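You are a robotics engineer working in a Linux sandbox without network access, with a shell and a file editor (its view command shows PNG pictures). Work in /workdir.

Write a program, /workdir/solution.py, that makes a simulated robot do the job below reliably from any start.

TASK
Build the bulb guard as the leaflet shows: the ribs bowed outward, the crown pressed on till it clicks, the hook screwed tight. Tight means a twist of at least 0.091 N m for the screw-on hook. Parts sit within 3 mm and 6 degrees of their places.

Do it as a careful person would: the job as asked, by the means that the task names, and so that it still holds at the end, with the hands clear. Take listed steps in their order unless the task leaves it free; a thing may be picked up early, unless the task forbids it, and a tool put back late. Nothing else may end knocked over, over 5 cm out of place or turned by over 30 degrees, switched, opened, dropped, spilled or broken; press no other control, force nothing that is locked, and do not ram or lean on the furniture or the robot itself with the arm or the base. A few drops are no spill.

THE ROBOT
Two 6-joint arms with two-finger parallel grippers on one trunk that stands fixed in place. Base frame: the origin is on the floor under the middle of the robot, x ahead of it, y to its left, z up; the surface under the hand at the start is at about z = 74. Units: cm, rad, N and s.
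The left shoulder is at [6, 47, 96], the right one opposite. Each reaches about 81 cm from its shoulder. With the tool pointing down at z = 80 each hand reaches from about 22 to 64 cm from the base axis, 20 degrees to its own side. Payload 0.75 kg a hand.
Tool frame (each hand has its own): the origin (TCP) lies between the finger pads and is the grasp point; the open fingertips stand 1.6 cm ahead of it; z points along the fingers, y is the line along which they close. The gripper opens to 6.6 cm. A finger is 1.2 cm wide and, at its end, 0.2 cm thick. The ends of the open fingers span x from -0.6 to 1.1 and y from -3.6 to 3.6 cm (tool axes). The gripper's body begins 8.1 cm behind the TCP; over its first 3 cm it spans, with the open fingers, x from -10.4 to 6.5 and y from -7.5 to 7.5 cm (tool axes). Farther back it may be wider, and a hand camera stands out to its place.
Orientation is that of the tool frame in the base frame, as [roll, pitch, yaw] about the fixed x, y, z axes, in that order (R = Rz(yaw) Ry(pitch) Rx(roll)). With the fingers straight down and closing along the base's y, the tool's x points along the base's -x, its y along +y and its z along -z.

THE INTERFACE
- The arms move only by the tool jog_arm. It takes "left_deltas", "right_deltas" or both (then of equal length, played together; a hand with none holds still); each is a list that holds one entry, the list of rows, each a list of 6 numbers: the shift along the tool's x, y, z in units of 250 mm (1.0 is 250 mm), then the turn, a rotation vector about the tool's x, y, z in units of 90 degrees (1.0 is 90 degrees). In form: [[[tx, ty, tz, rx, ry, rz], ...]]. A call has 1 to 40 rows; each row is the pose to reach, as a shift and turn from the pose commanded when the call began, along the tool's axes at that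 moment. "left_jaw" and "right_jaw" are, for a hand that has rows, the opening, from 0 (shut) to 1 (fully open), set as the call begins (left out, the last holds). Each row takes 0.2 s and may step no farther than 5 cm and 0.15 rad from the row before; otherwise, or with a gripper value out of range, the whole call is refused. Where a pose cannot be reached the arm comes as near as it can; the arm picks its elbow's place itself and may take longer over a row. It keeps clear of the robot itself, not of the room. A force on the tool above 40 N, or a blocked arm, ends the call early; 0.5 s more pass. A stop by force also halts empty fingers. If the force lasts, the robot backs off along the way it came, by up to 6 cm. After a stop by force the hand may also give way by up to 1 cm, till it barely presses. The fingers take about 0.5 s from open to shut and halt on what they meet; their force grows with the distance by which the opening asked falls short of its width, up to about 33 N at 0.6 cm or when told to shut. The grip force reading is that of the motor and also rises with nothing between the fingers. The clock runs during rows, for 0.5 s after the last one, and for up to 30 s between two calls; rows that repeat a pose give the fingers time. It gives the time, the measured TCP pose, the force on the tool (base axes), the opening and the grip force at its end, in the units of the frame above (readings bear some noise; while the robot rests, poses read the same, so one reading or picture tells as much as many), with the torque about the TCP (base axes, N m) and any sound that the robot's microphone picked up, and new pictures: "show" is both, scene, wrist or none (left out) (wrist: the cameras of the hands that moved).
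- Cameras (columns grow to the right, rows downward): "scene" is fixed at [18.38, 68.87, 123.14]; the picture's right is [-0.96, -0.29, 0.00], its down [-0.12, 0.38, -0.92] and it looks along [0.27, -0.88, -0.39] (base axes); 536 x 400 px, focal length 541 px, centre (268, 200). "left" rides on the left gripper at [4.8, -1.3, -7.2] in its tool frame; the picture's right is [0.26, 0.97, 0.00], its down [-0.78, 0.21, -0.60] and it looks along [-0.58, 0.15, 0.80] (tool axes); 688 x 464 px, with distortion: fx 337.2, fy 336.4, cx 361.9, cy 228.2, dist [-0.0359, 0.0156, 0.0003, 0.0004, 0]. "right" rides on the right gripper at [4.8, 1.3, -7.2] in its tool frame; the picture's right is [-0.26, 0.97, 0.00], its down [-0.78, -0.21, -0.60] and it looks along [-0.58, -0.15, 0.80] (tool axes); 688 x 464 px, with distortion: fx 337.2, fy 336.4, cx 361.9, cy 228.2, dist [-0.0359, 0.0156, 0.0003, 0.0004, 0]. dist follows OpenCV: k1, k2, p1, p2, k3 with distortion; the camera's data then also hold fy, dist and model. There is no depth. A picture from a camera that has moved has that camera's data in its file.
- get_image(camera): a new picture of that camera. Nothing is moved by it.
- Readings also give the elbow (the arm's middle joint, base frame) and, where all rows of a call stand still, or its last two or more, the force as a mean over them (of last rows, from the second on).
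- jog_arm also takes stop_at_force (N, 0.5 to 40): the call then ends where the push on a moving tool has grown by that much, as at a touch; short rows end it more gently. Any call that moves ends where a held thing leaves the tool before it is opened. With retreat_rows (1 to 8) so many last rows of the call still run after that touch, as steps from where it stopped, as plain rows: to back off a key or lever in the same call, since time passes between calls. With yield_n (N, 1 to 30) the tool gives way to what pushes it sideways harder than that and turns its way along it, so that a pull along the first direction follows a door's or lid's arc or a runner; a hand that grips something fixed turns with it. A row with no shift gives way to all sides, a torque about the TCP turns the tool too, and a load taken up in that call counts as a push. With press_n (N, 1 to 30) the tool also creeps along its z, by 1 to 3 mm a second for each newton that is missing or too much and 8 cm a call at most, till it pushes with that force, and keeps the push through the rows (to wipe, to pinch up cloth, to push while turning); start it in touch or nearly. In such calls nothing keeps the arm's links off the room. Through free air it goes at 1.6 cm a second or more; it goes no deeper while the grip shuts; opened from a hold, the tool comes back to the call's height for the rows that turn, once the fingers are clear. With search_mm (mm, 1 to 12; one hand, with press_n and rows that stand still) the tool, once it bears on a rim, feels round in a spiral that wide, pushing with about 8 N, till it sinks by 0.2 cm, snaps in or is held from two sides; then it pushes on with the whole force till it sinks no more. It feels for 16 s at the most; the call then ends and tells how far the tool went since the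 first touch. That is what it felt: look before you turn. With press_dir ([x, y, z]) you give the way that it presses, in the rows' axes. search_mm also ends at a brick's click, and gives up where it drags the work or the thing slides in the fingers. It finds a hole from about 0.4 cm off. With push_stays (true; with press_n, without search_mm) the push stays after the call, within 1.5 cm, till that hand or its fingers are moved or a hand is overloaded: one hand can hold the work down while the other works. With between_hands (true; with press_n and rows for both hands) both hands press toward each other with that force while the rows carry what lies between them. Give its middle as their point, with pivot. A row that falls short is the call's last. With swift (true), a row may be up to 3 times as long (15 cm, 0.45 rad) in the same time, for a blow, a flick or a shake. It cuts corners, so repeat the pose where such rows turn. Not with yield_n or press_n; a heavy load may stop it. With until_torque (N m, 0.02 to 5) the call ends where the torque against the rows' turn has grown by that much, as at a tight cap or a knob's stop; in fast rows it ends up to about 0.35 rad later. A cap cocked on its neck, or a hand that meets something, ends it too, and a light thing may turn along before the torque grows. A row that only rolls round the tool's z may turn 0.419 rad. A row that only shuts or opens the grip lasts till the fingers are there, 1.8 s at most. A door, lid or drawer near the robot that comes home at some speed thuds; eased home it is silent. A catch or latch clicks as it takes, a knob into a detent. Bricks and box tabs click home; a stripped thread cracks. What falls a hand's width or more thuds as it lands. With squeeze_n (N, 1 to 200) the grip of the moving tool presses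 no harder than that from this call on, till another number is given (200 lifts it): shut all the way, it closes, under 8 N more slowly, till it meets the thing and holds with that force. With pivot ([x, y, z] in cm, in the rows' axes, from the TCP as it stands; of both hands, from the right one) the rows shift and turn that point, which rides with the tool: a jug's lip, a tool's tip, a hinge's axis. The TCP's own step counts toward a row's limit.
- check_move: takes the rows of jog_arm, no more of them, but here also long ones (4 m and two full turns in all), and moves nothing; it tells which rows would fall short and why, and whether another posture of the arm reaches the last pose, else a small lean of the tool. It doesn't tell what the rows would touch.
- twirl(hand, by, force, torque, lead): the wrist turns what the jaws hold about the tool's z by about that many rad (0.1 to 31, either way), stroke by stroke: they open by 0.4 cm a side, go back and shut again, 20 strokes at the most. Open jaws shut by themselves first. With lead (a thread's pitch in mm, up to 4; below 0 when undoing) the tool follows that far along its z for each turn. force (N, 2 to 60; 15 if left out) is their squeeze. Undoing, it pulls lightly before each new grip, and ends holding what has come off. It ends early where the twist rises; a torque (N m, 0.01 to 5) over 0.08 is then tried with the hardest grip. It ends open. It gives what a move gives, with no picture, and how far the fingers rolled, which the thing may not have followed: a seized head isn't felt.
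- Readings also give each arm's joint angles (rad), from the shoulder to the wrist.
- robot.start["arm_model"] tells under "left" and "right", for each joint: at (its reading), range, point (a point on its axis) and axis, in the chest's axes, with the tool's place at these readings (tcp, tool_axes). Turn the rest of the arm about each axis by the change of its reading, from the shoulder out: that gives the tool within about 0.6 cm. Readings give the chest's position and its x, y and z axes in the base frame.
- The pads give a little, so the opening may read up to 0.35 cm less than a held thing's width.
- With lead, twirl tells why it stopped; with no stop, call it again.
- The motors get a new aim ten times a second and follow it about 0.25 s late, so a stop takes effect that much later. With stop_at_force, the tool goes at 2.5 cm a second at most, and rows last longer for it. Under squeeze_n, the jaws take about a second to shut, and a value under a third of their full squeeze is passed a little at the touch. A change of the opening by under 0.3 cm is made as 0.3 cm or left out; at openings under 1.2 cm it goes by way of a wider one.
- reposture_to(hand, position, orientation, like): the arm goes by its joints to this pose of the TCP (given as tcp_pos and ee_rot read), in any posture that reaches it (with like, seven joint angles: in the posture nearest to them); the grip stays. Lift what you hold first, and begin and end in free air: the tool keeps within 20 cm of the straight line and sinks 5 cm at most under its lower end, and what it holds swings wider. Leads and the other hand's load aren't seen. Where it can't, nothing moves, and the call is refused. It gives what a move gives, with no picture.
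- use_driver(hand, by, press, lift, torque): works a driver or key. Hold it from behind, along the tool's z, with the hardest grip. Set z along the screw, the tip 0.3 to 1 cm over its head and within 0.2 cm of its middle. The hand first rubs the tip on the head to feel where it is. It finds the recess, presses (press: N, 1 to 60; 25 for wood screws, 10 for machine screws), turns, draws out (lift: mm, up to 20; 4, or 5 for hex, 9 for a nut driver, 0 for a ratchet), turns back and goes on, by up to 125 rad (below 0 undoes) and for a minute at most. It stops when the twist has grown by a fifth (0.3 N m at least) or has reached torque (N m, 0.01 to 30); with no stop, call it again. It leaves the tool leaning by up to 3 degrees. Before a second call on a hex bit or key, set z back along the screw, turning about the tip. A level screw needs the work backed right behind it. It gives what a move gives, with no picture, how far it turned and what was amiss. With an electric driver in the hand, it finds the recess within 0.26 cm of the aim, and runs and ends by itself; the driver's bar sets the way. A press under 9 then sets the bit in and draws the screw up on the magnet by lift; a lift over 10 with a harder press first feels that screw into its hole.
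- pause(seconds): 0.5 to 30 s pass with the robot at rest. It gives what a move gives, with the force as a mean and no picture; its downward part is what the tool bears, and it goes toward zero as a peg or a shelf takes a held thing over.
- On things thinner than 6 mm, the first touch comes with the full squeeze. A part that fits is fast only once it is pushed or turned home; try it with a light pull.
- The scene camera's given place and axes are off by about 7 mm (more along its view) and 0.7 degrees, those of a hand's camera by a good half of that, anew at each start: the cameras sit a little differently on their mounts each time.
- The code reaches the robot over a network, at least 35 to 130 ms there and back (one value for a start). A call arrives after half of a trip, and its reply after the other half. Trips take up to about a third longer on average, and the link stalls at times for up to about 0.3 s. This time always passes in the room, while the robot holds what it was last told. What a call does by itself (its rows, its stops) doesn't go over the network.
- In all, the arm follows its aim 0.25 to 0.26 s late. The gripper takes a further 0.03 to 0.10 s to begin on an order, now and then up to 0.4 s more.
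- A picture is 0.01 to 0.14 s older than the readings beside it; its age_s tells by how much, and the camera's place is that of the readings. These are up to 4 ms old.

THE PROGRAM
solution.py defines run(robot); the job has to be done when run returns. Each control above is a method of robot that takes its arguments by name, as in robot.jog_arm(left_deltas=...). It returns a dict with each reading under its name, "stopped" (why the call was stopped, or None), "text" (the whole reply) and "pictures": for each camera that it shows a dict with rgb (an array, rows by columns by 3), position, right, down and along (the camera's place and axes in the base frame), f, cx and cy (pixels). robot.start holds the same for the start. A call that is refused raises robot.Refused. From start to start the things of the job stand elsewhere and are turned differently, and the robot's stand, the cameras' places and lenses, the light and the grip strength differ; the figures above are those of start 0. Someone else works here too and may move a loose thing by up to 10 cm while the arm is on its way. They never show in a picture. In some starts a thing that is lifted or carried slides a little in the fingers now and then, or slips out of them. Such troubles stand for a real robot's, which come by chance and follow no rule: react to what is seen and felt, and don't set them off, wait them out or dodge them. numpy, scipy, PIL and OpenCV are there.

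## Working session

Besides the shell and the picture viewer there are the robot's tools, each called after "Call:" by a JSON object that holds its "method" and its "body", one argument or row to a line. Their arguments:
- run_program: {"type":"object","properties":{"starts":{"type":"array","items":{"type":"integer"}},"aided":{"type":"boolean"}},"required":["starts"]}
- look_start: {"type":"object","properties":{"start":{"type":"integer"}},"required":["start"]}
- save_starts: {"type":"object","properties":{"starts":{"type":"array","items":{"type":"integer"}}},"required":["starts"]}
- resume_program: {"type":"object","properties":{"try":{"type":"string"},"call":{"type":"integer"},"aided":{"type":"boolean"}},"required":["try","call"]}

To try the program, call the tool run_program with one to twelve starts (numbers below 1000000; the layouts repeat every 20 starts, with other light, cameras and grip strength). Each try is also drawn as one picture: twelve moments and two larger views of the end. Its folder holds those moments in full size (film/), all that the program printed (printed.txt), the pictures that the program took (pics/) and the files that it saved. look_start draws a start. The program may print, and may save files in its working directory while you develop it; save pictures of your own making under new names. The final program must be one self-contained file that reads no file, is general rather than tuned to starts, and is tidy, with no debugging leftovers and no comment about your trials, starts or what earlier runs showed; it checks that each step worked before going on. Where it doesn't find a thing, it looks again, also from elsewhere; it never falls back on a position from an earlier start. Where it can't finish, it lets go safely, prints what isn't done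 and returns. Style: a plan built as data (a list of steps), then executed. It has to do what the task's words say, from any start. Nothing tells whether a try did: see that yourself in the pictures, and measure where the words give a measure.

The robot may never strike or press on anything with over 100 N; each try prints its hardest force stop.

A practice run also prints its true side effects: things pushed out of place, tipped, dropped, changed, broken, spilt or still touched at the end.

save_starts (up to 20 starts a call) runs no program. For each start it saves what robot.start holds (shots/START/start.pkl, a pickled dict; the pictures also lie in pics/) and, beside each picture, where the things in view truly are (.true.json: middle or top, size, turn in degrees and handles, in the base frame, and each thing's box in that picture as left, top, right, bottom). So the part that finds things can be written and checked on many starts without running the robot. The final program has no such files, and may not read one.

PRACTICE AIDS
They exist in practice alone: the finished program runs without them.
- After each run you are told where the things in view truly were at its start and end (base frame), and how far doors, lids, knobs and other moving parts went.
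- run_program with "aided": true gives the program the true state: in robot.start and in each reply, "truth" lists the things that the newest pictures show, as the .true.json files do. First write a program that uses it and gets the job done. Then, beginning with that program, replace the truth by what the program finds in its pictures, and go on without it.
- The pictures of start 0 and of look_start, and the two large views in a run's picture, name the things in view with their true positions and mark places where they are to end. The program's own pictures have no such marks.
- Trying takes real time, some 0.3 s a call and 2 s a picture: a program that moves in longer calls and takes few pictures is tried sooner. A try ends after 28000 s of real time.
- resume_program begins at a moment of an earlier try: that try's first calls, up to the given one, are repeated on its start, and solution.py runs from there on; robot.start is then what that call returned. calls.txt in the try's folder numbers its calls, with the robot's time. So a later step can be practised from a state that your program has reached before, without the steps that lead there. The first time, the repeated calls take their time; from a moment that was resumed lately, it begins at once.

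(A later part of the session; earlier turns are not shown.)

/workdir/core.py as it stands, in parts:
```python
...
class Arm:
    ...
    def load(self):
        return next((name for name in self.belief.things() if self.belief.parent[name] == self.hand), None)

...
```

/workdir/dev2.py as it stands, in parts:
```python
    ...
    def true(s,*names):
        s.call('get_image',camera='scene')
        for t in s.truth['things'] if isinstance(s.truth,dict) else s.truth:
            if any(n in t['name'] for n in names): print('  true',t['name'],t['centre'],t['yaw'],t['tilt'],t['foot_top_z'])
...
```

Call:
{"method": "run_program", "body": {
  "starts": [200,201,202,203,204,205,206,207,208,209]
}}

```text
start 200: the program ran to its end; ended at 1204 s after 663 calls; force stops 0; side effects: none; picture: runs/060_start200/film.png
truly, at the start (base frame, cm): guard collar middle [44.0, -8.2, 76.9], turned -93.0 degrees; holder bush middle [37.1, 5.1, 77.3], turned -93.0 degrees; curved guard rib middle [40.6, 12.5, 82.9], turned -3.0 degrees; curved guard rib middle [40.9, 18.7, 82.9], turned -3.0 degrees; curved guard rib middle [41.2, 24.9, 82.9], turned -3.0 degrees; curved guard rib middle [37.7, -28.4, 82.9], turned -3.0 degrees; curved guard rib middle [37.5, -34.6, 82.9], turned -3.0 degrees; curved guard rib middle [37.2, -40.8, 82.9], turned -3.0 degrees; guard hoop middle [52.3, 10.4, 76.8], turned -93.0 degrees; guard crown middle [51.7, -25.6, 77.7], turned -93.0 degrees; screw-on hook middle [36.4, -20.4, 78.9], turned -93.0 degrees; bulb guard jig board middle [44.0, -8.2, 75.6], turned -93.0 degrees
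truly, at the end (base frame, cm): guard collar middle [32.9, -1.2, 76.9], turned -101.0 degrees; holder bush middle [33.0, -1.1, 77.7], turned -102.0 degrees; curved guard rib middle [37.1, 0.3, 83.2], turned 19.0 degrees; curved guard rib middle [33.8, 3.1, 83.2], turned 78.0 degrees; curved guard rib middle [29.6, 1.7, 83.2], turned 140.0 degrees; curved guard rib middle [36.2, -4.1, 83.2], turned -42.0 degrees; curved guard rib middle [32.1, -5.4, 83.2], turned -101.0 degrees; curved guard rib middle [28.8, -2.6, 83.2], turned -160.0 degrees; guard hoop middle [32.9, -1.1, 83.8], turned -108.0 degrees; guard crown middle [32.9, -1.2, 90.8], turned -101.0 degrees; screw-on hook middle [32.9, -1.2, 94.3], turned -159.0 degrees; bulb guard jig board middle [44.0, -8.2, 75.6], turned -93.0 degrees
M0@18 M1@47 M2@90 M3@133 M4@186 M5@232 M6@270 M7@312 M8@363 trace hoop left True 0.91 [-0.02 -0.12 -0.47  0.53  0.02 -1.29] call 382
M9@399 M10@403    call 445 jog_arm None {'heard': 'snap'}
M11@451 found hook board [ -7.01 -12.52   0.  ] 0.0 view 0
pull 1 0.77 3.04 3.06
M12@512    call 621 jog_arm stopped in row 16 (right hand): the torque grew by the amount asked; c=m {}
twists [0.12 0.18 0.13 0.17 0.22 0.21]
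strokes 10 2.33
M13@630 M14@652 M15@663

start 201: the program ran to its end; ended at 1322 s after 760 calls; force stops 0; side effects: none; picture: runs/060_start201/film.png
truly, at the start (base frame, cm): guard collar middle [49.2, -0.9, 76.9], turned -90.0 degrees; holder bush middle [41.6, 12.0, 77.3], turned -90.0 degrees; curved guard rib middle [44.8, 19.6, 82.9], turned 0.0 degrees; curved guard rib middle [44.8, 25.8, 82.9], turned 0.0 degrees; curved guard rib middle [44.7, 32.0, 82.9], turned 0.0 degrees; curved guard rib middle [44.0, -21.4, 82.9], turned 0.0 degrees; curved guard rib middle [44.1, -27.6, 82.9], turned 0.0 degrees; curved guard rib middle [44.1, -33.8, 82.9], turned 0.0 degrees; guard hoop middle [56.6, 18.1, 76.8], turned -90.0 degrees; guard crown middle [57.8, -17.9, 77.7], turned -90.0 degrees; screw-on hook middle [42.3, -13.5, 78.9], turned -90.0 degrees; bulb guard jig board middle [49.2, -0.9, 75.6], turned -90.0 degrees
truly, at the end (base frame, cm): guard collar middle [40.0, -3.0, 76.9], turned -99.0 degrees; holder bush middle [39.9, -3.1, 77.7], turned -129.0 degrees; curved guard rib middle [44.1, -1.4, 83.2], turned 21.0 degrees; curved guard rib middle [40.7, 1.3, 83.2], turned 81.0 degrees; curved guard rib middle [36.6, -0.3, 83.2], turned 143.0 degrees; curved guard rib middle [43.4, -5.7, 83.2], turned -39.0 degrees; curved guard rib middle [39.4, -7.3, 83.2], turned -99.0 degrees; curved guard rib middle [35.9, -4.6, 83.2], turned -158.0 degrees; guard hoop middle [40.0, -3.0, 83.8], turned -153.0 degrees; guard crown middle [40.0, -3.0, 90.8], turned -71.0 degrees; screw-on hook middle [39.9, -3.0, 94.3], turned -180.0 degrees
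M0@18 M1@51 M2@90 M3@137 M4@185 M5@240 M6@288 M7@333 M8@379 M9@421 M10@425    call 467 jog_arm None {'heard': 'snap'}
M11@478 found hook board [ -1.74 -15.18   0.  ] 0.0 view 0
pull 0 0.73 3.02 3.07
M12@599    call 715 jog_arm stopped in row 11 (right hand): the torque grew by the amount asked; c=m {}
twists [0.12 0.16 0.19 0.17 0.21 0.21]
strokes 10 2.37
M13@724 M14@754 M15@760

start 202: the program ran to its end; ended at 1345 s after 723 calls; force stops 0; side effects: none; picture: runs/060_start202/film.png
truly, at the start (base frame, cm): guard collar middle [43.1, -0.6, 76.9], turned -92.0 degrees; holder bush middle [36.0, 12.6, 77.3], turned -92.0 degrees; curved guard rib middle [39.4, 20.0, 82.9], turned -2.0 degrees; curved guard rib middle [39.6, 26.2, 82.9], turned -2.0 degrees; curved guard rib middle [39.8, 32.4, 82.9], turned -2.0 degrees; curved guard rib middle [37.2, -21.0, 82.9], turned -2.0 degrees; curved guard rib middle [37.0, -27.2, 82.9], turned -2.0 degrees; curved guard rib middle [36.9, -33.4, 82.9], turned -2.0 degrees; guard hoop middle [51.1, 18.1, 76.8], turned -92.0 degrees; guard crown middle [51.1, -17.9, 77.7], turned -92.0 degrees; screw-on hook middle [35.7, -13.0, 78.9], turned -92.0 degrees; bulb guard jig board middle [43.1, -0.6, 75.6], turned -92.0 degrees; bulb guard leaflet middle [73.3, 5.2, 87.3], turned -93.0 degrees
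truly, at the end (base frame, cm): guard collar middle [32.6, 2.2, 76.9], turned -49.0 degrees; holder bush middle [32.6, 2.2, 77.7], turned -139.0 degrees; curved guard rib middle [36.9, 2.9, 83.2], turned 10.0 degrees; curved guard rib middle [34.0, 6.3, 83.2], turned 71.0 degrees; curved guard rib middle [29.7, 5.4, 83.2], turned 131.0 degrees; curved guard rib middle [35.4, -1.2, 83.2], turned -50.0 degrees; curved guard rib middle [31.2, -2.0, 83.2], turned -109.0 degrees; curved guard rib middle [28.3, 1.3, 83.2], turned -168.0 degrees; guard hoop middle [32.6, 2.1, 83.8], turned -173.0 degrees; guard crown middle [32.6, 2.2, 90.8], turned -109.0 degrees; screw-on hook middle [32.5, 2.2, 94.3], turned -179.0 degrees; bulb guard jig board middle [43.1, -0.6, 75.6], turned -92.0 degrees
M0@18 M1@44 M2@83 M3@125 M4@180 M5@244 M6@293 M7@335 M8@379 M9@417 M10@421    call 476 jog_arm None {'heard': 'snap'}
M11@482 found hook board [ -7.01 -12.51   0.  ] 0.0 view 0
pull 1 0.59 3.1 3.1
M12@549    call 679 jog_arm stopped in row 15 (right hand): the torque grew by the amount asked; c=m {}
twists [0.17 0.17 0.22 0.25]
strokes 10 2.42
M13@686 M14@701 look the finished guard over: not seen in place: bush
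M15@723

start 203: the program ran to its end; ended at 1268 s after 751 calls; force stops 0; side effects: none; picture: runs/060_start203/film.png
truly, at the start (base frame, cm): guard collar middle [44.8, 10.8, 76.9], turned -91.0 degrees; holder bush middle [37.6, 23.9, 77.3], turned -91.0 degrees; curved guard rib middle [40.9, 31.4, 82.9], turned -1.0 degrees; curved guard rib middle [41.1, 37.6, 82.9], turned -1.0 degrees; curved guard rib middle [41.2, 43.8, 82.9], turned -1.0 degrees; curved guard rib middle [39.2, -9.6, 82.9], turned -1.0 degrees; curved guard rib middle [39.0, -15.8, 82.9], turned -1.0 degrees; curved guard rib middle [38.9, -22.0, 82.9], turned -1.0 degrees; guard hoop middle [52.7, 29.6, 76.8], turned -91.0 degrees; guard crown middle [53.0, -6.4, 77.7], turned -91.0 degrees; screw-on hook middle [37.6, -1.6, 78.9], turned -91.0 degrees; bulb guard jig board middle [44.8, 10.8, 75.6], turned -91.0 degrees; bulb guard leaflet middle [77.2, 1.7, 87.3], turned -79.0 degrees
truly, at the end (base frame, cm): guard collar middle [34.8, -0.9, 76.9], turned -40.0 degrees; holder bush middle [34.8, -0.9, 77.7], turned 80.0 degrees; curved guard rib middle [38.9, 0.6, 83.2], turned 22.0 degrees; curved guard rib middle [35.5, 3.4, 83.2], turned 81.0 degrees; curved guard rib middle [31.5, 1.9, 83.2], turned 140.0 degrees; curved guard rib middle [38.1, -3.8, 83.2], turned -40.0 degrees; curved guard rib middle [34.0, -5.2, 83.2], turned -101.0 degrees; curved guard rib middle [30.7, -2.4, 83.2], turned -161.0 degrees; guard hoop middle [34.8, -0.9, 83.8], turned -165.0 degrees; guard crown middle [34.8, -0.9, 90.8], turned -71.0 degrees; screw-on hook middle [34.8, -1.0, 94.3], turned -95.0 degrees; bulb guard jig board middle [44.9, 10.8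, 75.6], turned -91.0 degrees
M0@18 M1@79 M2@123 M3@165 M4@233 M5@284 M6@328 M7@372 M8@431 M9@477 M10@481    call 523 jog_arm None {'heard': 'snap'}
M11@529 found hook board [-7.98  4.7   0.  ] 0.0 view 0
pull 0 0.51 3.06 3.06
M12@597    call 724 jog_arm stopped in row 8 (left hand): the torque grew by the amount asked; c=m {}
twists [0.16 0.18 0.18 0.24]
strokes 10 2.3
M13@731 M14@745 M15@751

start 204: the program ran to its end; ended at 1339 s after 773 calls; force stops 0; side effects: none; picture: runs/060_start204/film.png
truly, at the start (base frame, cm): guard collar middle [45.5, 3.5, 76.9], turned -89.0 degrees; holder bush middle [37.8, 16.4, 77.3], turned -89.0 degrees; curved guard rib middle [40.8, 23.9, 82.9], turned 1.0 degrees; curved guard rib middle [40.7, 30.1, 82.9], turned 1.0 degrees; curved guard rib middle [40.6, 36.3, 82.9], turned 1.0 degrees; curved guard rib middle [40.6, -17.1, 82.9], turned 1.0 degrees; curved guard rib middle [40.7, -23.3, 82.9], turned 1.0 degrees; curved guard rib middle [40.9, -29.5, 82.9], turned 1.0 degrees; guard hoop middle [52.6, 22.7, 76.8], turned -89.0 degrees; guard crown middle [54.3, -13.3, 77.7], turned -89.0 degrees; screw-on hook middle [38.8, -9.2, 78.9], turned -89.0 degrees; bulb guard jig board middle [45.5, 3.5, 75.6], turned -89.0 degrees; bulb guard leaflet middle [74.7, 9.2, 87.3], turned -90.0 degrees
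truly, at the end (base frame, cm): guard collar middle [34.5, 0.1, 76.9], turned -100.0 degrees; holder bush middle [34.6, 0.1, 77.7], turned -131.0 degrees; curved guard rib middle [38.6, 1.6, 83.2], turned 19.0 degrees; curved guard rib middle [35.3, 4.4, 83.2], turned 80.0 degrees; curved guard rib middle [31.2, 2.9, 83.2], turned 140.0 degrees; curved guard rib middle [37.8, -2.7, 83.2], turned -40.0 degrees; curved guard rib middle [33.7, -4.2, 83.2], turned -100.0 degrees; curved guard rib middle [30.4, -1.4, 83.2], turned -159.0 degrees; guard hoop middle [34.5, 0.1, 83.8], turned -163.0 degrees; guard crown middle [34.5, 0.1, 90.8], turned -71.0 degrees; screw-on hook middle [34.6, 0.1, 94.3], turned 18.0 degrees; bulb guard jig board middle [45.5, 3.5, 75.6], turned -89.0 degrees
M0@18 stand the collar within reach of both hands: the collar is not where it was
found collar board [-5.88  4.23  0.  ] 0.0 view 0
M1@91 M2@126 M3@190 M4@236 M5@307 M6@353 M7@413 M8@452 M9@496 M10@500    call 545 jog_arm None {'heard': 'snap'}
M11@551 found hook board [  6.03 -26.31   0.  ] 0.0 view 0
pull 1 0.51 3.06 3.06
M12@617    call 745 jog_arm stopped in row 16 (right hand): the torque grew by the amount asked; c=m {}
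twists [0.12 0.16 0.18 0.21 0.24]
strokes 10 2.32
M13@753 M14@767 M15@773

start 205: the program ran to its end; ended at 1357 s after 758 calls; force stops 0; side effects: none; picture: runs/060_start205/film.png
truly, at the start (base frame, cm): guard collar middle [41.9, 15.1, 76.9], turned -90.0 degrees; holder bush middle [34.3, 28.1, 77.3], turned -90.0 degrees; curved guard rib middle [37.4, 35.6, 82.9], turned 0.0 degrees; curved guard rib middle [37.4, 41.8, 82.9], turned 0.0 degrees; curved guard rib middle [37.4, 48.0, 82.9], turned 0.0 degrees; curved guard rib middle [36.7, -5.4, 82.9], turned 0.0 degrees; curved guard rib middle [36.7, -11.6, 82.9], turned 0.0 degrees; curved guard rib middle [36.7, -17.8, 82.9], turned 0.0 degrees; guard hoop middle [49.3, 34.2, 76.8], turned -90.0 degrees; guard crown middle [50.5, -1.8, 77.7], turned -90.0 degrees; screw-on hook middle [34.9, 2.5, 78.9], turned -90.0 degrees; bulb guard jig board middle [41.9, 15.1, 75.6], turned -90.0 degrees; bulb guard leaflet middle [70.0, 9.6, 87.3], turned -91.0 degrees
truly, at the end (base frame, cm): guard collar middle [35.9, -0.3, 76.9], turned 20.0 degrees; holder bush middle [35.9, -0.3, 77.7], turned -171.0 degrees; curved guard rib middle [40.0, 1.4, 83.2], turned 24.0 degrees; curved guard rib middle [36.6, 4.0, 83.2], turned 81.0 degrees; curved guard rib middle [32.6, 2.5, 83.2], turned 141.0 degrees; curved guard rib middle [39.3, -3.0, 83.2], turned -38.0 degrees; curved guard rib middle [35.2, -4.6, 83.2], turned -100.0 degrees; curved guard rib middle [31.8, -1.8, 83.2], turned -160.0 degrees; guard hoop middle [35.9, -0.3, 83.8], turned -162.0 degrees; guard crown middle [35.9, -0.3, 90.8], turned -133.0 degrees; screw-on hook middle [36.0, -0.3, 94.3], turned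 58.0 degrees; bulb guard jig board middle [41.9, 15.1, 75.6], turned -90.0 degrees
M0@18 M1@70 M2@113 M3@158 trace rib 2 left True 0.91 [ 0.13  0.19 -0.32  0.89 -0.57 -0.18] call 191
M4@206 M5@249 M6@292 M7@336 M8@382 M9@421 M10@425    call 493 jog_arm None {'heard': 'snap'}
M11@499 found hook board [-9.79  1.51  0.  ] 0.0 view 0
pull 1 0.29 3.06 3.06
M12@598    call 722 jog_arm stopped in row 14 (left hand): the torque grew by the amount asked; c=m {}
twists [0.19 0.2  0.22 0.26]
strokes 10 2.39
M13@729 M14@752 M15@758

start 206: the program ran to its end; ended at 1557 s after 896 calls; force stops 0; side effects: none; picture: runs/060_start206/film.png
truly, at the start (base frame, cm): guard collar middle [43.1, 6.9, 76.9], turned -89.0 degrees; holder bush middle [35.4, 19.8, 77.3], turned -89.0 degrees; curved guard rib middle [38.4, 27.3, 82.9], turned 1.0 degrees; curved guard rib middle [38.3, 33.5, 82.9], turned 1.0 degrees; curved guard rib middle [38.1, 39.7, 82.9], turned 1.0 degrees; curved guard rib middle [38.3, -13.7, 82.9], turned 1.0 degrees; curved guard rib middle [38.4, -19.9, 82.9], turned 1.0 degrees; curved guard rib middle [38.5, -26.1, 82.9], turned 1.0 degrees; guard hoop middle [50.2, 26.1, 76.8], turned -89.0 degrees; guard crown middle [52.0, -9.9, 77.7], turned -89.0 degrees; screw-on hook middle [36.4, -5.8, 78.9], turned -89.0 degrees; bulb guard jig board middle [43.1, 6.9, 75.6], turned -89.0 degrees
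truly, at the end (base frame, cm): guard collar middle [35.6, 0.9, 76.9], turned -164.0 degrees; holder bush middle [35.6, 0.9, 77.7], turned -134.0 degrees; curved guard rib middle [39.8, 2.1, 83.2], turned 17.0 degrees; curved guard rib middle [36.6, 5.1, 83.2], turned 77.0 degrees; curved guard rib middle [32.4, 3.9, 83.2], turned 138.0 degrees; curved guard rib middle [38.7, -2.1, 83.2], turned -44.0 degrees; curved guard rib middle [34.6, -3.4, 83.2], turned -104.0 degrees; curved guard rib middle [31.4, -0.4, 83.2], turned -162.0 degrees; guard hoop middle [35.6, 0.9, 83.8], turned -168.0 degrees; guard crown middle [35.6, 0.9, 90.8], turned -77.0 degrees; screw-on hook middle [35.6, 0.9, 94.3], turned 35.0 degrees; bulb guard jig board middle [43.1, 6.9, 75.6], turned -89.0 degrees
M0@18 stand the collar within reach of both hands: the collar is not where it was
found collar board [ 6.51 -3.61  0.  ] 0.0 view 0
trace collar left True 0.95 [ 0.01  0.05 -0.32  0.46 -0.62 -0.35] call 76
M1@85 M2@130 M3@170 trace rib 2 left True 0.98 [-0.35  0.1  -0.52  0.46  1.84 -0.03] call 189
M4@207 trace rib 3 left True 0.87 [-0.79  0.08 -0.36  0.34  3.89  0.02] call 232
felt -0.04 [-0.07 -0.03  0.58]
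felt -0.06 [-0.06 -0.03  0.57]
M5@457 M6@504 M7@548 M8@587 M9@628 M10@632 trace crown right True 0.97 [-0.01  0.01 -0.68  0.2  -0.04 -0.12] call 651
   call 674 jog_arm None {'heard': 'snap'}
M11@680 found hook board [  6.11 -26.24   0.  ] 0.0 view 0
trace hook right True 0.92 [-0.06  0.02  0.09 -0.86 -1.13 21.36] call 733
pull 1 0.5 3.09 3.1
M12@742    call 867 jog_arm stopped in row 13 (right hand): the torque grew by the amount asked; c=m {}
twists [0.14 0.18 0.23 0.2  0.31]
strokes 10 2.32
M13@875 M14@890 M15@896

start 207: the program ran to its end; ended at 1268 s after 720 calls; force stops 0; side effects: none; picture: runs/060_start207/film.png
truly, at the start (base frame, cm): guard collar middle [43.9, 13.9, 76.9], turned -92.0 degrees; holder bush middle [36.9, 27.2, 77.3], turned -92.0 degrees; curved guard rib middle [40.4, 34.5, 82.9], turned -2.0 degrees; curved guard rib middle [40.6, 40.7, 82.9], turned -2.0 degrees; curved guard rib middle [40.9, 46.9, 82.9], turned -2.0 degrees; curved guard rib middle [37.8, -6.4, 82.9], turned -2.0 degrees; curved guard rib middle [37.5, -12.6, 82.9], turned -2.0 degrees; curved guard rib middle [37.3, -18.8, 82.9], turned -2.0 degrees; guard hoop middle [52.1, 32.6, 76.8], turned -92.0 degrees; guard crown middle [51.7, -3.4, 77.7], turned -92.0 degrees; screw-on hook middle [36.4, 1.6, 78.9], turned -92.0 degrees; bulb guard jig board middle [43.9, 13.9, 75.6], turned -92.0 degrees
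truly, at the end (base frame, cm): guard collar middle [34.6, -1.2, 76.9], turned -45.0 degrees; holder bush middle [34.6, -1.2, 77.7], turned 108.0 degrees; curved guard rib middle [38.8, 0.0, 83.2], turned 16.0 degrees; curved guard rib middle [35.6, 3.0, 83.2], turned 76.0 degrees; curved guard rib middle [31.5, 1.9, 83.2], turned 135.0 degrees; curved guard rib middle [37.7, -4.3, 83.2], turned -44.0 degrees; curved guard rib middle [33.4, -5.4, 83.2], turned -106.0 degrees; curved guard rib middle [30.3, -2.3, 83.2], turned -166.0 degrees; guard hoop middle [34.5, -1.2, 83.8], turned -168.0 degrees; guard crown middle [34.6, -1.2, 90.8], turned -106.0 degrees; screw-on hook middle [34.5, -1.3, 94.3], turned -119.0 degrees; bulb guard jig board middle [43.9, 13.9, 75.6], turned -92.0 degrees
M0@18 M1@79 M2@115 M3@161 M4@216 M5@270 M6@322 M7@361 M8@400 M9@435 M10@439    call 488 jog_arm None {'heard': 'snap'}
M11@494 found hook board [-8.94  2.63  0.  ] 0.0 view 0
pull 1 0.77 3.06 3.05
M12@563    call 688 jog_arm stopped in row 12 (left hand): the torque grew by the amount asked; c=m {}
twists [0.15 0.2  0.25 0.27]
strokes 10 2.36
M13@695 M14@714 M15@720

start 208: the program ran to its end; ended at 1506 s after 804 calls; force stops 0; side effects: none; picture: runs/060_start208/film.png
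truly, at the start (base frame, cm): guard collar middle [44.7, -2.0, 76.9], turned -92.0 degrees; holder bush middle [37.6, 11.2, 77.3], turned -92.0 degrees; curved guard rib middle [41.0, 18.6, 82.9], turned -2.0 degrees; curved guard rib middle [41.2, 24.8, 82.9], turned -2.0 degrees; curved guard rib middle [41.4, 31.0, 82.9], turned -2.0 degrees; curved guard rib middle [38.8, -22.3, 82.9], turned -2.0 degrees; curved guard rib middle [38.6, -28.5, 82.9], turned -2.0 degrees; curved guard rib middle [38.4, -34.7, 82.9], turned -2.0 degrees; guard hoop middle [52.7, 16.8, 76.8], turned -92.0 degrees; guard crown middle [52.7, -19.3, 77.7], turned -92.0 degrees; screw-on hook middle [37.3, -14.4, 78.9], turned -92.0 degrees; bulb guard jig board middle [44.7, -2.0, 75.6], turned -92.0 degrees
truly, at the end (base frame, cm): guard collar middle [36.0, 1.4, 76.9], turned -55.0 degrees; holder bush middle [36.1, 1.5, 77.7], turned -115.0 degrees; curved guard rib middle [40.4, 1.9, 83.2], turned 6.0 degrees; curved guard rib middle [37.8, 5.4, 83.2], turned 66.0 degrees; curved guard rib middle [33.5, 4.9, 83.2], turned 127.0 degrees; curved guard rib middle [38.5, -2.2, 83.2], turned -56.0 degrees; curved guard rib middle [34.2, -2.5, 83.2], turned -115.0 degrees; curved guard rib middle [31.7, 1.0, 83.2], turned -172.0 degrees; guard hoop middle [36.0, 1.4, 83.8], turned -180.0 degrees; guard crown middle [36.0, 1.4, 90.8], turned -114.0 degrees; screw-on hook middle [36.0, 1.4, 94.3], turned -173.0 degrees; bulb guard jig board middle [44.7, -2.0, 75.6], turned -92.0 degrees
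M0@18 M1@46 M2@84 M3@126 M4@184 M5@238 M6@299 M7@345 M8@417 M9@464 M10@468    call 524 jog_arm None {'heard': 'snap'}
M11@530 found hook board [ -7.   -12.52   0.  ] 0.0 view 0
pull 0 0.6 3.03 3.04
M12@627    call 770 jog_arm stopped in row 11 (right hand): the torque grew by the amount asked; c=m {}
twists [0.14 0.16 0.21 0.24 0.27]
strokes 10 2.31
M13@778 M14@793 M15@804

start 209: the program ran to its end; ended at 1586 s after 843 calls; force stops 0; side effects: none; picture: runs/060_start209/film.png
truly, at the start (base frame, cm): guard collar middle [42.9, -6.4, 76.9], turned -89.0 degrees; holder bush middle [35.3, 6.5, 77.3], turned -89.0 degrees; curved guard rib middle [38.5, 14.0, 82.9], turned 1.0 degrees; curved guard rib middle [38.4, 20.2, 82.9], turned 1.0 degrees; curved guard rib middle [38.4, 26.4, 82.9], turned 1.0 degrees; curved guard rib middle [37.8, -27.0, 82.9], turned 1.0 degrees; curved guard rib middle [37.9, -33.2, 82.9], turned 1.0 degrees; curved guard rib middle [37.9, -39.4, 82.9], turned 1.0 degrees; guard hoop middle [50.3, 12.6, 76.8], turned -89.0 degrees; guard crown middle [51.6, -23.4, 77.7], turned -89.0 degrees; screw-on hook middle [36.1, -19.1, 78.9], turned -89.0 degrees; bulb guard jig board middle [42.9, -6.4, 75.6], turned -89.0 degrees; bulb guard leaflet middle [73.8, 0.1, 87.3], turned -90.0 degrees
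truly, at the end (base frame, cm): guard collar middle [32.2, -5.2, 76.9], turned -177.0 degrees; holder bush middle [32.2, -5.1, 77.7], turned -178.0 degrees; curved guard rib middle [34.5, -8.8, 83.2], turned -57.0 degrees; curved guard rib middle [36.5, -4.9, 83.2], turned 3.0 degrees; curved guard rib middle [34.1, -1.3, 83.2], turned 64.0 degrees; curved guard rib middle [30.1, -9.0, 83.2], turned -117.0 degrees; curved guard rib middle [27.8, -5.4, 83.2], turned -177.0 degrees; curved guard rib middle [29.8, -1.5, 83.2], turned 124.0 degrees; guard hoop middle [32.1, -5.1, 83.8], turned 123.0 degrees; guard crown middle [32.2, -5.2, 90.8], turned -178.0 degrees; screw-on hook middle [32.2, -5.1, 94.3], turned 114.0 degrees; bulb guard jig board middle [43.0, -6.4, 75.6], turned -89.0 degrees
M0@18 M1@45 M2@87 M3@147 M4@197 M5@237 M6@291 M7@336 M8@382 M9@419 M10@423    call 465 jog_arm None {'heard': 'snap'}
M11@471 found hook board [ -7.01 -12.55   0.  ] 0.0 view 0
pull 1 0.6 3.04 3.05
M12@541    call 653 jog_arm stopped in row 2 (left hand): the held thing left the tool; c=m {}
screw the hook tight: the hook did not come tight
   call 798 jog_arm stopped in row 33 (right hand): the torque grew by the amount asked; c=m {}
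twists [0.21 0.17 0.15 0.19 0.25]
strokes 0 2.35
M13@806 M14@832 M15@843
```

```bash
cd /workdir && grep -E "twists|regrip|level" runs/060_start209/debug.txt | cut -c1-150 | tail -42; sed -n '640,660p' runs/060_start209/calls.txt | cut -c1-160; echo; grep -E "sink rib 3|felt|coaxed|trace rib 3" runs/060_start206/debug.txt | cut -c1-170 | head -50
```

```text
regrip [ 0.15 -0.19  0.26  1.89 -0.73 -0.01]
twists [0.02 0.05] -0.78
level [ 0.    0.    0.02  1.1   0.52 -0.01] [ 0.  -0.1] call 648
regrip [ 0.25 -0.53  0.2   1.29 -0.55 -0.01]
twists [ 0.05 -0.02] -0.8
level [ 0.    0.   -0.06 -0.04 -0.19 -0.  ] [ 0.  -0.1] call 660
regrip [ 0.95  0.5   0.88 -0.04 -0.01  0.  ]
twists [ 0.02 -0.03] -0.78
level [ 0.    0.   -0.05  0.37 -0.23  0.  ] [ 0.01 -0.1 ] call 671
regrip [0.25 0.45 0.67 1.03 0.08 0.  ]
twists [0.02 0.01] -0.78
level [ 0.    0.   -0.07  0.47  0.26 -0.  ] [ 0.01 -0.1 ] call 681
regrip [ 0.    0.13 -0.33  0.45  0.6   0.  ]
twists [-0.01  0.03] -0.78
level [ 0.    0.   -0.05  0.42  0.14 -0.  ] [ 0.01 -0.1 ] call 691
regrip [0.11 0.17 0.09 0.68 0.29 0.  ]
twists [0.01 0.04] -0.78
level [ 0.    0.   -0.04  0.14  0.2  -0.  ] [ 0.01 -0.1 ] call 700
regrip [0.15 0.57 0.08 1.16 0.13 0.  ]
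twists [-0.01 -0.  ] -0.78
level [ 0.    0.   -0.06  0.49  0.27 -0.  ] [ 0.01 -0.1 ] call 711
regrip [ 0.39  0.11  0.08  1.09 -0.47 -0.  ]
twists [0.01 0.01] -0.78
level [ 0.    0.   -0.06  0.63  0.21 -0.  ] [ 0.01 -0.1 ] call 723
regrip [ 0.26  0.01  0.19 -0.25  0.13 -0.  ]
twists [0.04 0.  ] -0.78
level [ 0.    0.   -0.03  0.38  0.37 -0.  ] [ 0.01 -0.1 ] call 734
regrip [ 0.42  0.37  0.43  0.7  -0.32 -0.  ]
twists [0.   0.01] -0.78
level [ 0.    0.   -0.06  0.42  0.19 -0.  ] [ 0.01 -0.1 ] call 743
regrip [ 0.5   0.73  0.38  1.43 -0.38 -0.  ]
twists [0.02 0.02] -0.79
level [ 0.    0.   -0.08  0.02  0.15 -0.  ] [ 0.  -0.1] call 756
level [ 0.    0.    0.1   0.23 -1.01  0.  ] [ 0.   -0.09] call 791
regrip [-0.14  0.13  0.42  0.06  0.75  0.  ]
twists [0.02 0.09] -1.62
twists [0.21 0.17 0.15 0.19 0.25]
level [ 0.    0.    0.13  0.28 -2.89  0.01] [ 0.   -0.09] call 811
level [ 0.    0.    0.02  0.7  -0.4   0.  ] [ 0.   -0.09] call 815
level [ 0.    0.    0.03  0.76  0.14 -0.  ] [ 0.   -0.09] call 819
level [ 0.    0.    0.03  0.4   0.8  -0.  ] [ 0.   -0.09] call 823
level [ 0.    0.    0.02  0.43  0.29 -0.  ] [ 0.   -0.09] call 827
640 1118.5 s jog_arm
641 1119.9 s jog_arm
642 1121.9 s jog_arm
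643 1123.9 s jog_arm
644 1130.7 s jog_arm
645 1131.9 s jog_arm
646 1134.0 s jog_arm
647 1134.8 s jog_arm
648 1134.9 s get_image
649 1143.2 s jog_arm
650 1144.2 s jog_arm
651 1145.2 s jog_arm
652 1146.1 s jog_arm
653 1147.0 s jog_arm
654 1148.9 s jog_arm
655 1150.9 s jog_arm
656 1157.5 s jog_arm
657 1158.7 s jog_arm
658 1160.9 s jog_arm
659 1161.7 s jog_arm
660 1161.7 s get_image

trace rib 3 left True 0.87 [-0.79  0.08 -0.36  0.34  3.89  0.02] call 232
sink rib 3 left 0 aim [ 0.08 -0.05] landed [-0.12 -0.02  1.27] seen [-0.4   0.03  1.34] tilt [-0.14  0.01  0.08] mouth 0 call 243
sink rib 3 left 1 aim [ 0.11 -0.04] landed [-0.13  0.07  1.47] seen [-0.66  0.16  1.44] tilt [-0.06  0.21  0.4 ] mouth 0 call 250
sink rib 3 left 2 aim [ 0.15 -0.1 ] landed [ 0.03 -0.01  1.31] seen [-0.19  0.05  1.31] tilt [-0.37  0.01  0.26] mouth 0 call 256
sink rib 3 left 3 aim [ 0.17 -0.05] landed [0.03 0.02 1.32] seen [-0.1   0.06  1.31] tilt [-0.62  0.08  0.54] mouth 0 call 263
coaxed [-0.09 -0.05  1.31] moved [-0.    0.01]
sink rib 3 left 4 aim [ 0.12 -0.08] landed [-0.2   0.09  1.42] seen [-0.34  0.09  1.38] tilt [-0.11  0.26  0.42] mouth 0 call 273
sink rib 3 left 5 aim [ 0.2 -0.1] landed [ 0.04 -0.09  1.29] seen [-0.15 -0.05  1.3 ] tilt [-0.34 -0.04  0.41] mouth 0 call 280
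sink rib 3 left 6 aim [ 0.15 -0.03] landed [-0.05 -0.04  1.21] seen [-0.27 -0.02  1.23] tilt [-0.35  0.07  0.24] mouth 0 call 287
sink rib 3 left 7 aim [ 0.14 -0.11] landed [ 0.08 -0.08  1.31] seen [-0.07 -0.02  1.3 ] tilt [-0.29  0.27  0.25] mouth 0 call 294
coaxed [-0.11 -0.05  1.31] moved [-0.  0.]
felt -0.04 [-0.07 -0.03  0.58]
sink rib 3 left 8 aim [ 0.13 -0.03] landed [-0.05  0.06  1.33] seen [-0.19  0.12  1.32] tilt [-0.01 -0.24 -0.08] mouth 0 call 325
sink rib 3 left 9 aim [ 0.07 -0.05] landed [-0.1   0.04  1.24] seen [-0.27  0.01  1.24] tilt [-0.41 -0.29 -0.26] mouth 0 call 331
sink rib 3 left 10 aim [ 0.17 -0.11] landed [ 0.08 -0.06  1.31] seen [-0.09 -0.06  1.34] tilt [-0.23 -0.33  0.14] mouth 0 call 337
coaxed [-0.11 -0.16  1.34] moved [-0.   -0.01]
sink rib 3 left 11 aim [0.17 0.01] landed [-0.01  0.1   1.34] seen [-0.16  0.12  1.35] tilt [-0.12 -0.37 -0.12] mouth 0 call 347
sink rib 3 left 12 aim [ 0.09 -0.09] landed [ 0.04 -0.09  1.32] seen [-0.14 -0.06  1.34] tilt [-0.05 -0.19 -0.11] mouth 0 call 353
coaxed [-0.07 -0.2   1.34] moved [-0.  0.]
sink rib 3 left 13 aim [ 0.22 -0.06] landed [ 0.12 -0.02  1.31] seen [-0.03  0.01  1.35] tilt [-0.33 -0.28  0.04] mouth 0 call 362
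coaxed [-0.04 -0.09  1.36] moved [ 0. -0.]
sink rib 3 left 14 aim [0.11 0.02] landed [0.06 0.1  1.35] seen [0.02 0.08 1.39] tilt [-0.24 -0.76  0.02] mouth 0 call 372
coaxed [-0.03  0.01  1.34] moved [ 0.01 -0.02]
sink rib 3 left 15 aim [ 0.13 -0.12] landed [ 0.08 -0.13  1.32] seen [-0.08 -0.07  1.33] tilt [-0.38 -0.56  0.02] mouth 0 call 382
coaxed [-0.15 -0.12  1.35] moved [-0.    0.04]
felt -0.06 [-0.06 -0.03  0.57]
sink rib 3 left 16 aim [0.14 0.  ] landed [ 0.02 -0.04  1.3 ] seen [-0.02 -0.07  1.33] tilt [-0.31 -0.99  0.05] mouth 0 call 411
coaxed [ 0.25 -0.29  1.4 ] moved [-0.05  0.05]
sink rib 3 left 17 aim [ 0. -0.] landed [-0.02  0.03  1.31] seen [-0.16 -0.02  1.3 ] tilt [ 0.05 -1.    0.49] mouth 0 call 421
sink rib 3 left 18 aim [ 0.15 -0.06] landed [ 0.16 -0.06  1.32] seen [ 0.04 -0.02  1.37] tilt [ 0.13 -0.86  0.24] mouth 0 call 427
coaxed [ 0.39 -0.27  1.37] moved [-0.01  0.03]
sink rib 3 left 19 aim [0.08 0.08] landed [-0.01  0.14  1.33] seen [0.03 0.1  1.34] tilt [-0.03 -0.79  0.18] mouth 0 call 435
coaxed [ 0.16 -0.07  1.34] moved [-0.01  0.01]
sink rib 3 left 20 aim [ 0.01 -0.07] landed [-0.07  0.05  0.02] seen [-0.2  -0.06  0.05] tilt [-0.73 -1.8  -0.53] mouth 0 call 448
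trace rib 3 None True 0.99 [-0.    0.   -0.    0.51 -0.89  1.01] call 623
```

View /workdir/runs/060_start209/film.png

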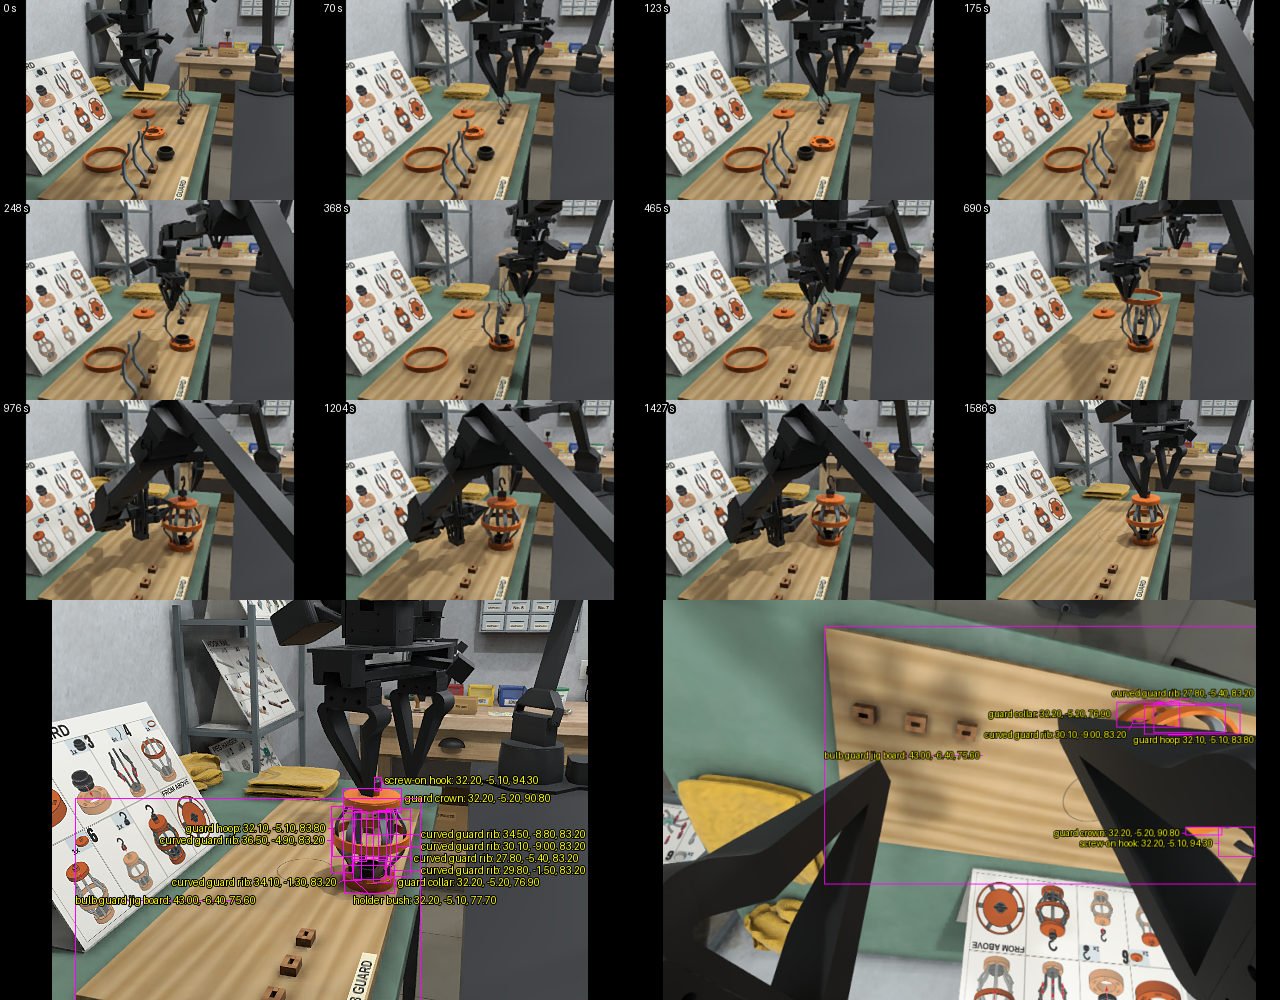

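```bash
cd /workdir && ls start0/pics shots/2 shots/2/pics; python3 -c "
import json,glob
d=json.load(open(glob.glob('shots/2/pics/*scene.true.json')[0])); print(json.dumps(d)[:1500])"
```

```text
shots/2:
pics
start.pkl

shots/2/pics:
000_left.json
000_left.png
000_left.true.json
000_right.json
000_right.png
000_right.true.json
000_scene.json
000_scene.png
000_scene.true.json

start0/pics:
000_left.json
000_left.png
000_right.json
000_right.png
000_scene.json
000_scene.png
{"time_s": 0.0, "things": [{"name": "guard collar", "centre": [43.1, -0.6, 76.9], "size": [7.8, 7.8, 1.6], "yaw": -92.0, "tilt": 0, "foot_top_z": [76.1, 77.7], "box": [292, 245, 340, 276]}, {"name": "holder bush", "centre": [36.0, 12.6, 77.3], "size": [5.0, 5.0, 2.5], "yaw": -92.0, "tilt": 0, "foot_top_z": [76.1, 78.6], "box": [241, 218, 269, 240]}, {"name": "curved guard rib", "centre": [39.4, 20.0, 82.9], "size": [3.2, 1.0, 13.8], "yaw": -2.0, "tilt": 3, "foot_top_z": [75.9, 89.9], "box": [253, 150, 272, 214]}, {"name": "curved guard rib", "centre": [39.6, 26.2, 82.9], "size": [3.2, 1.0, 13.8], "yaw": -2.0, "tilt": 3, "foot_top_z": [75.9, 89.9], "box": [247, 141, 265, 202]}, {"name": "curved guard rib", "centre": [39.8, 32.4, 82.9], "size": [3.2, 1.0, 13.8], "yaw": -2.0, "tilt": 3, "foot_top_z": [75.9, 89.9], "box": [242, 133, 259, 192]}, {"name": "curved guard rib", "centre": [37.2, -21.0, 82.9], "size": [3.2, 1.0, 13.8], "yaw": -2.0, "tilt": 3, "foot_top_z": [75.9, 89.9], "box": [309, 246, 340, 340]}, {"name": "curved guard rib", "centre": [37.0, -27.2, 82.9], "size": [3.2, 1.0, 13.8], "yaw": -2.0, "tilt": 3, "foot_top_z": [75.9, 89.9], "box": [324, 271, 359, 372]}, {"name": "curved guard rib", "centre": [36.9, -33.4, 82.9], "size": [3.2, 1.0, 13.8], "yaw": -2.0, "tilt": 3, "foot_top_z": [75.9, 89.9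], "box": [344, 301, 381, 400]}, {"name": "guard hoop", "centre": [51.1, 18.1, 76.8], "size": [11.8, 11.8, 1.4], "yaw": -92.0, "tilt": 0, "foot_top_z": [76.1, 77.5], "box": [29
```

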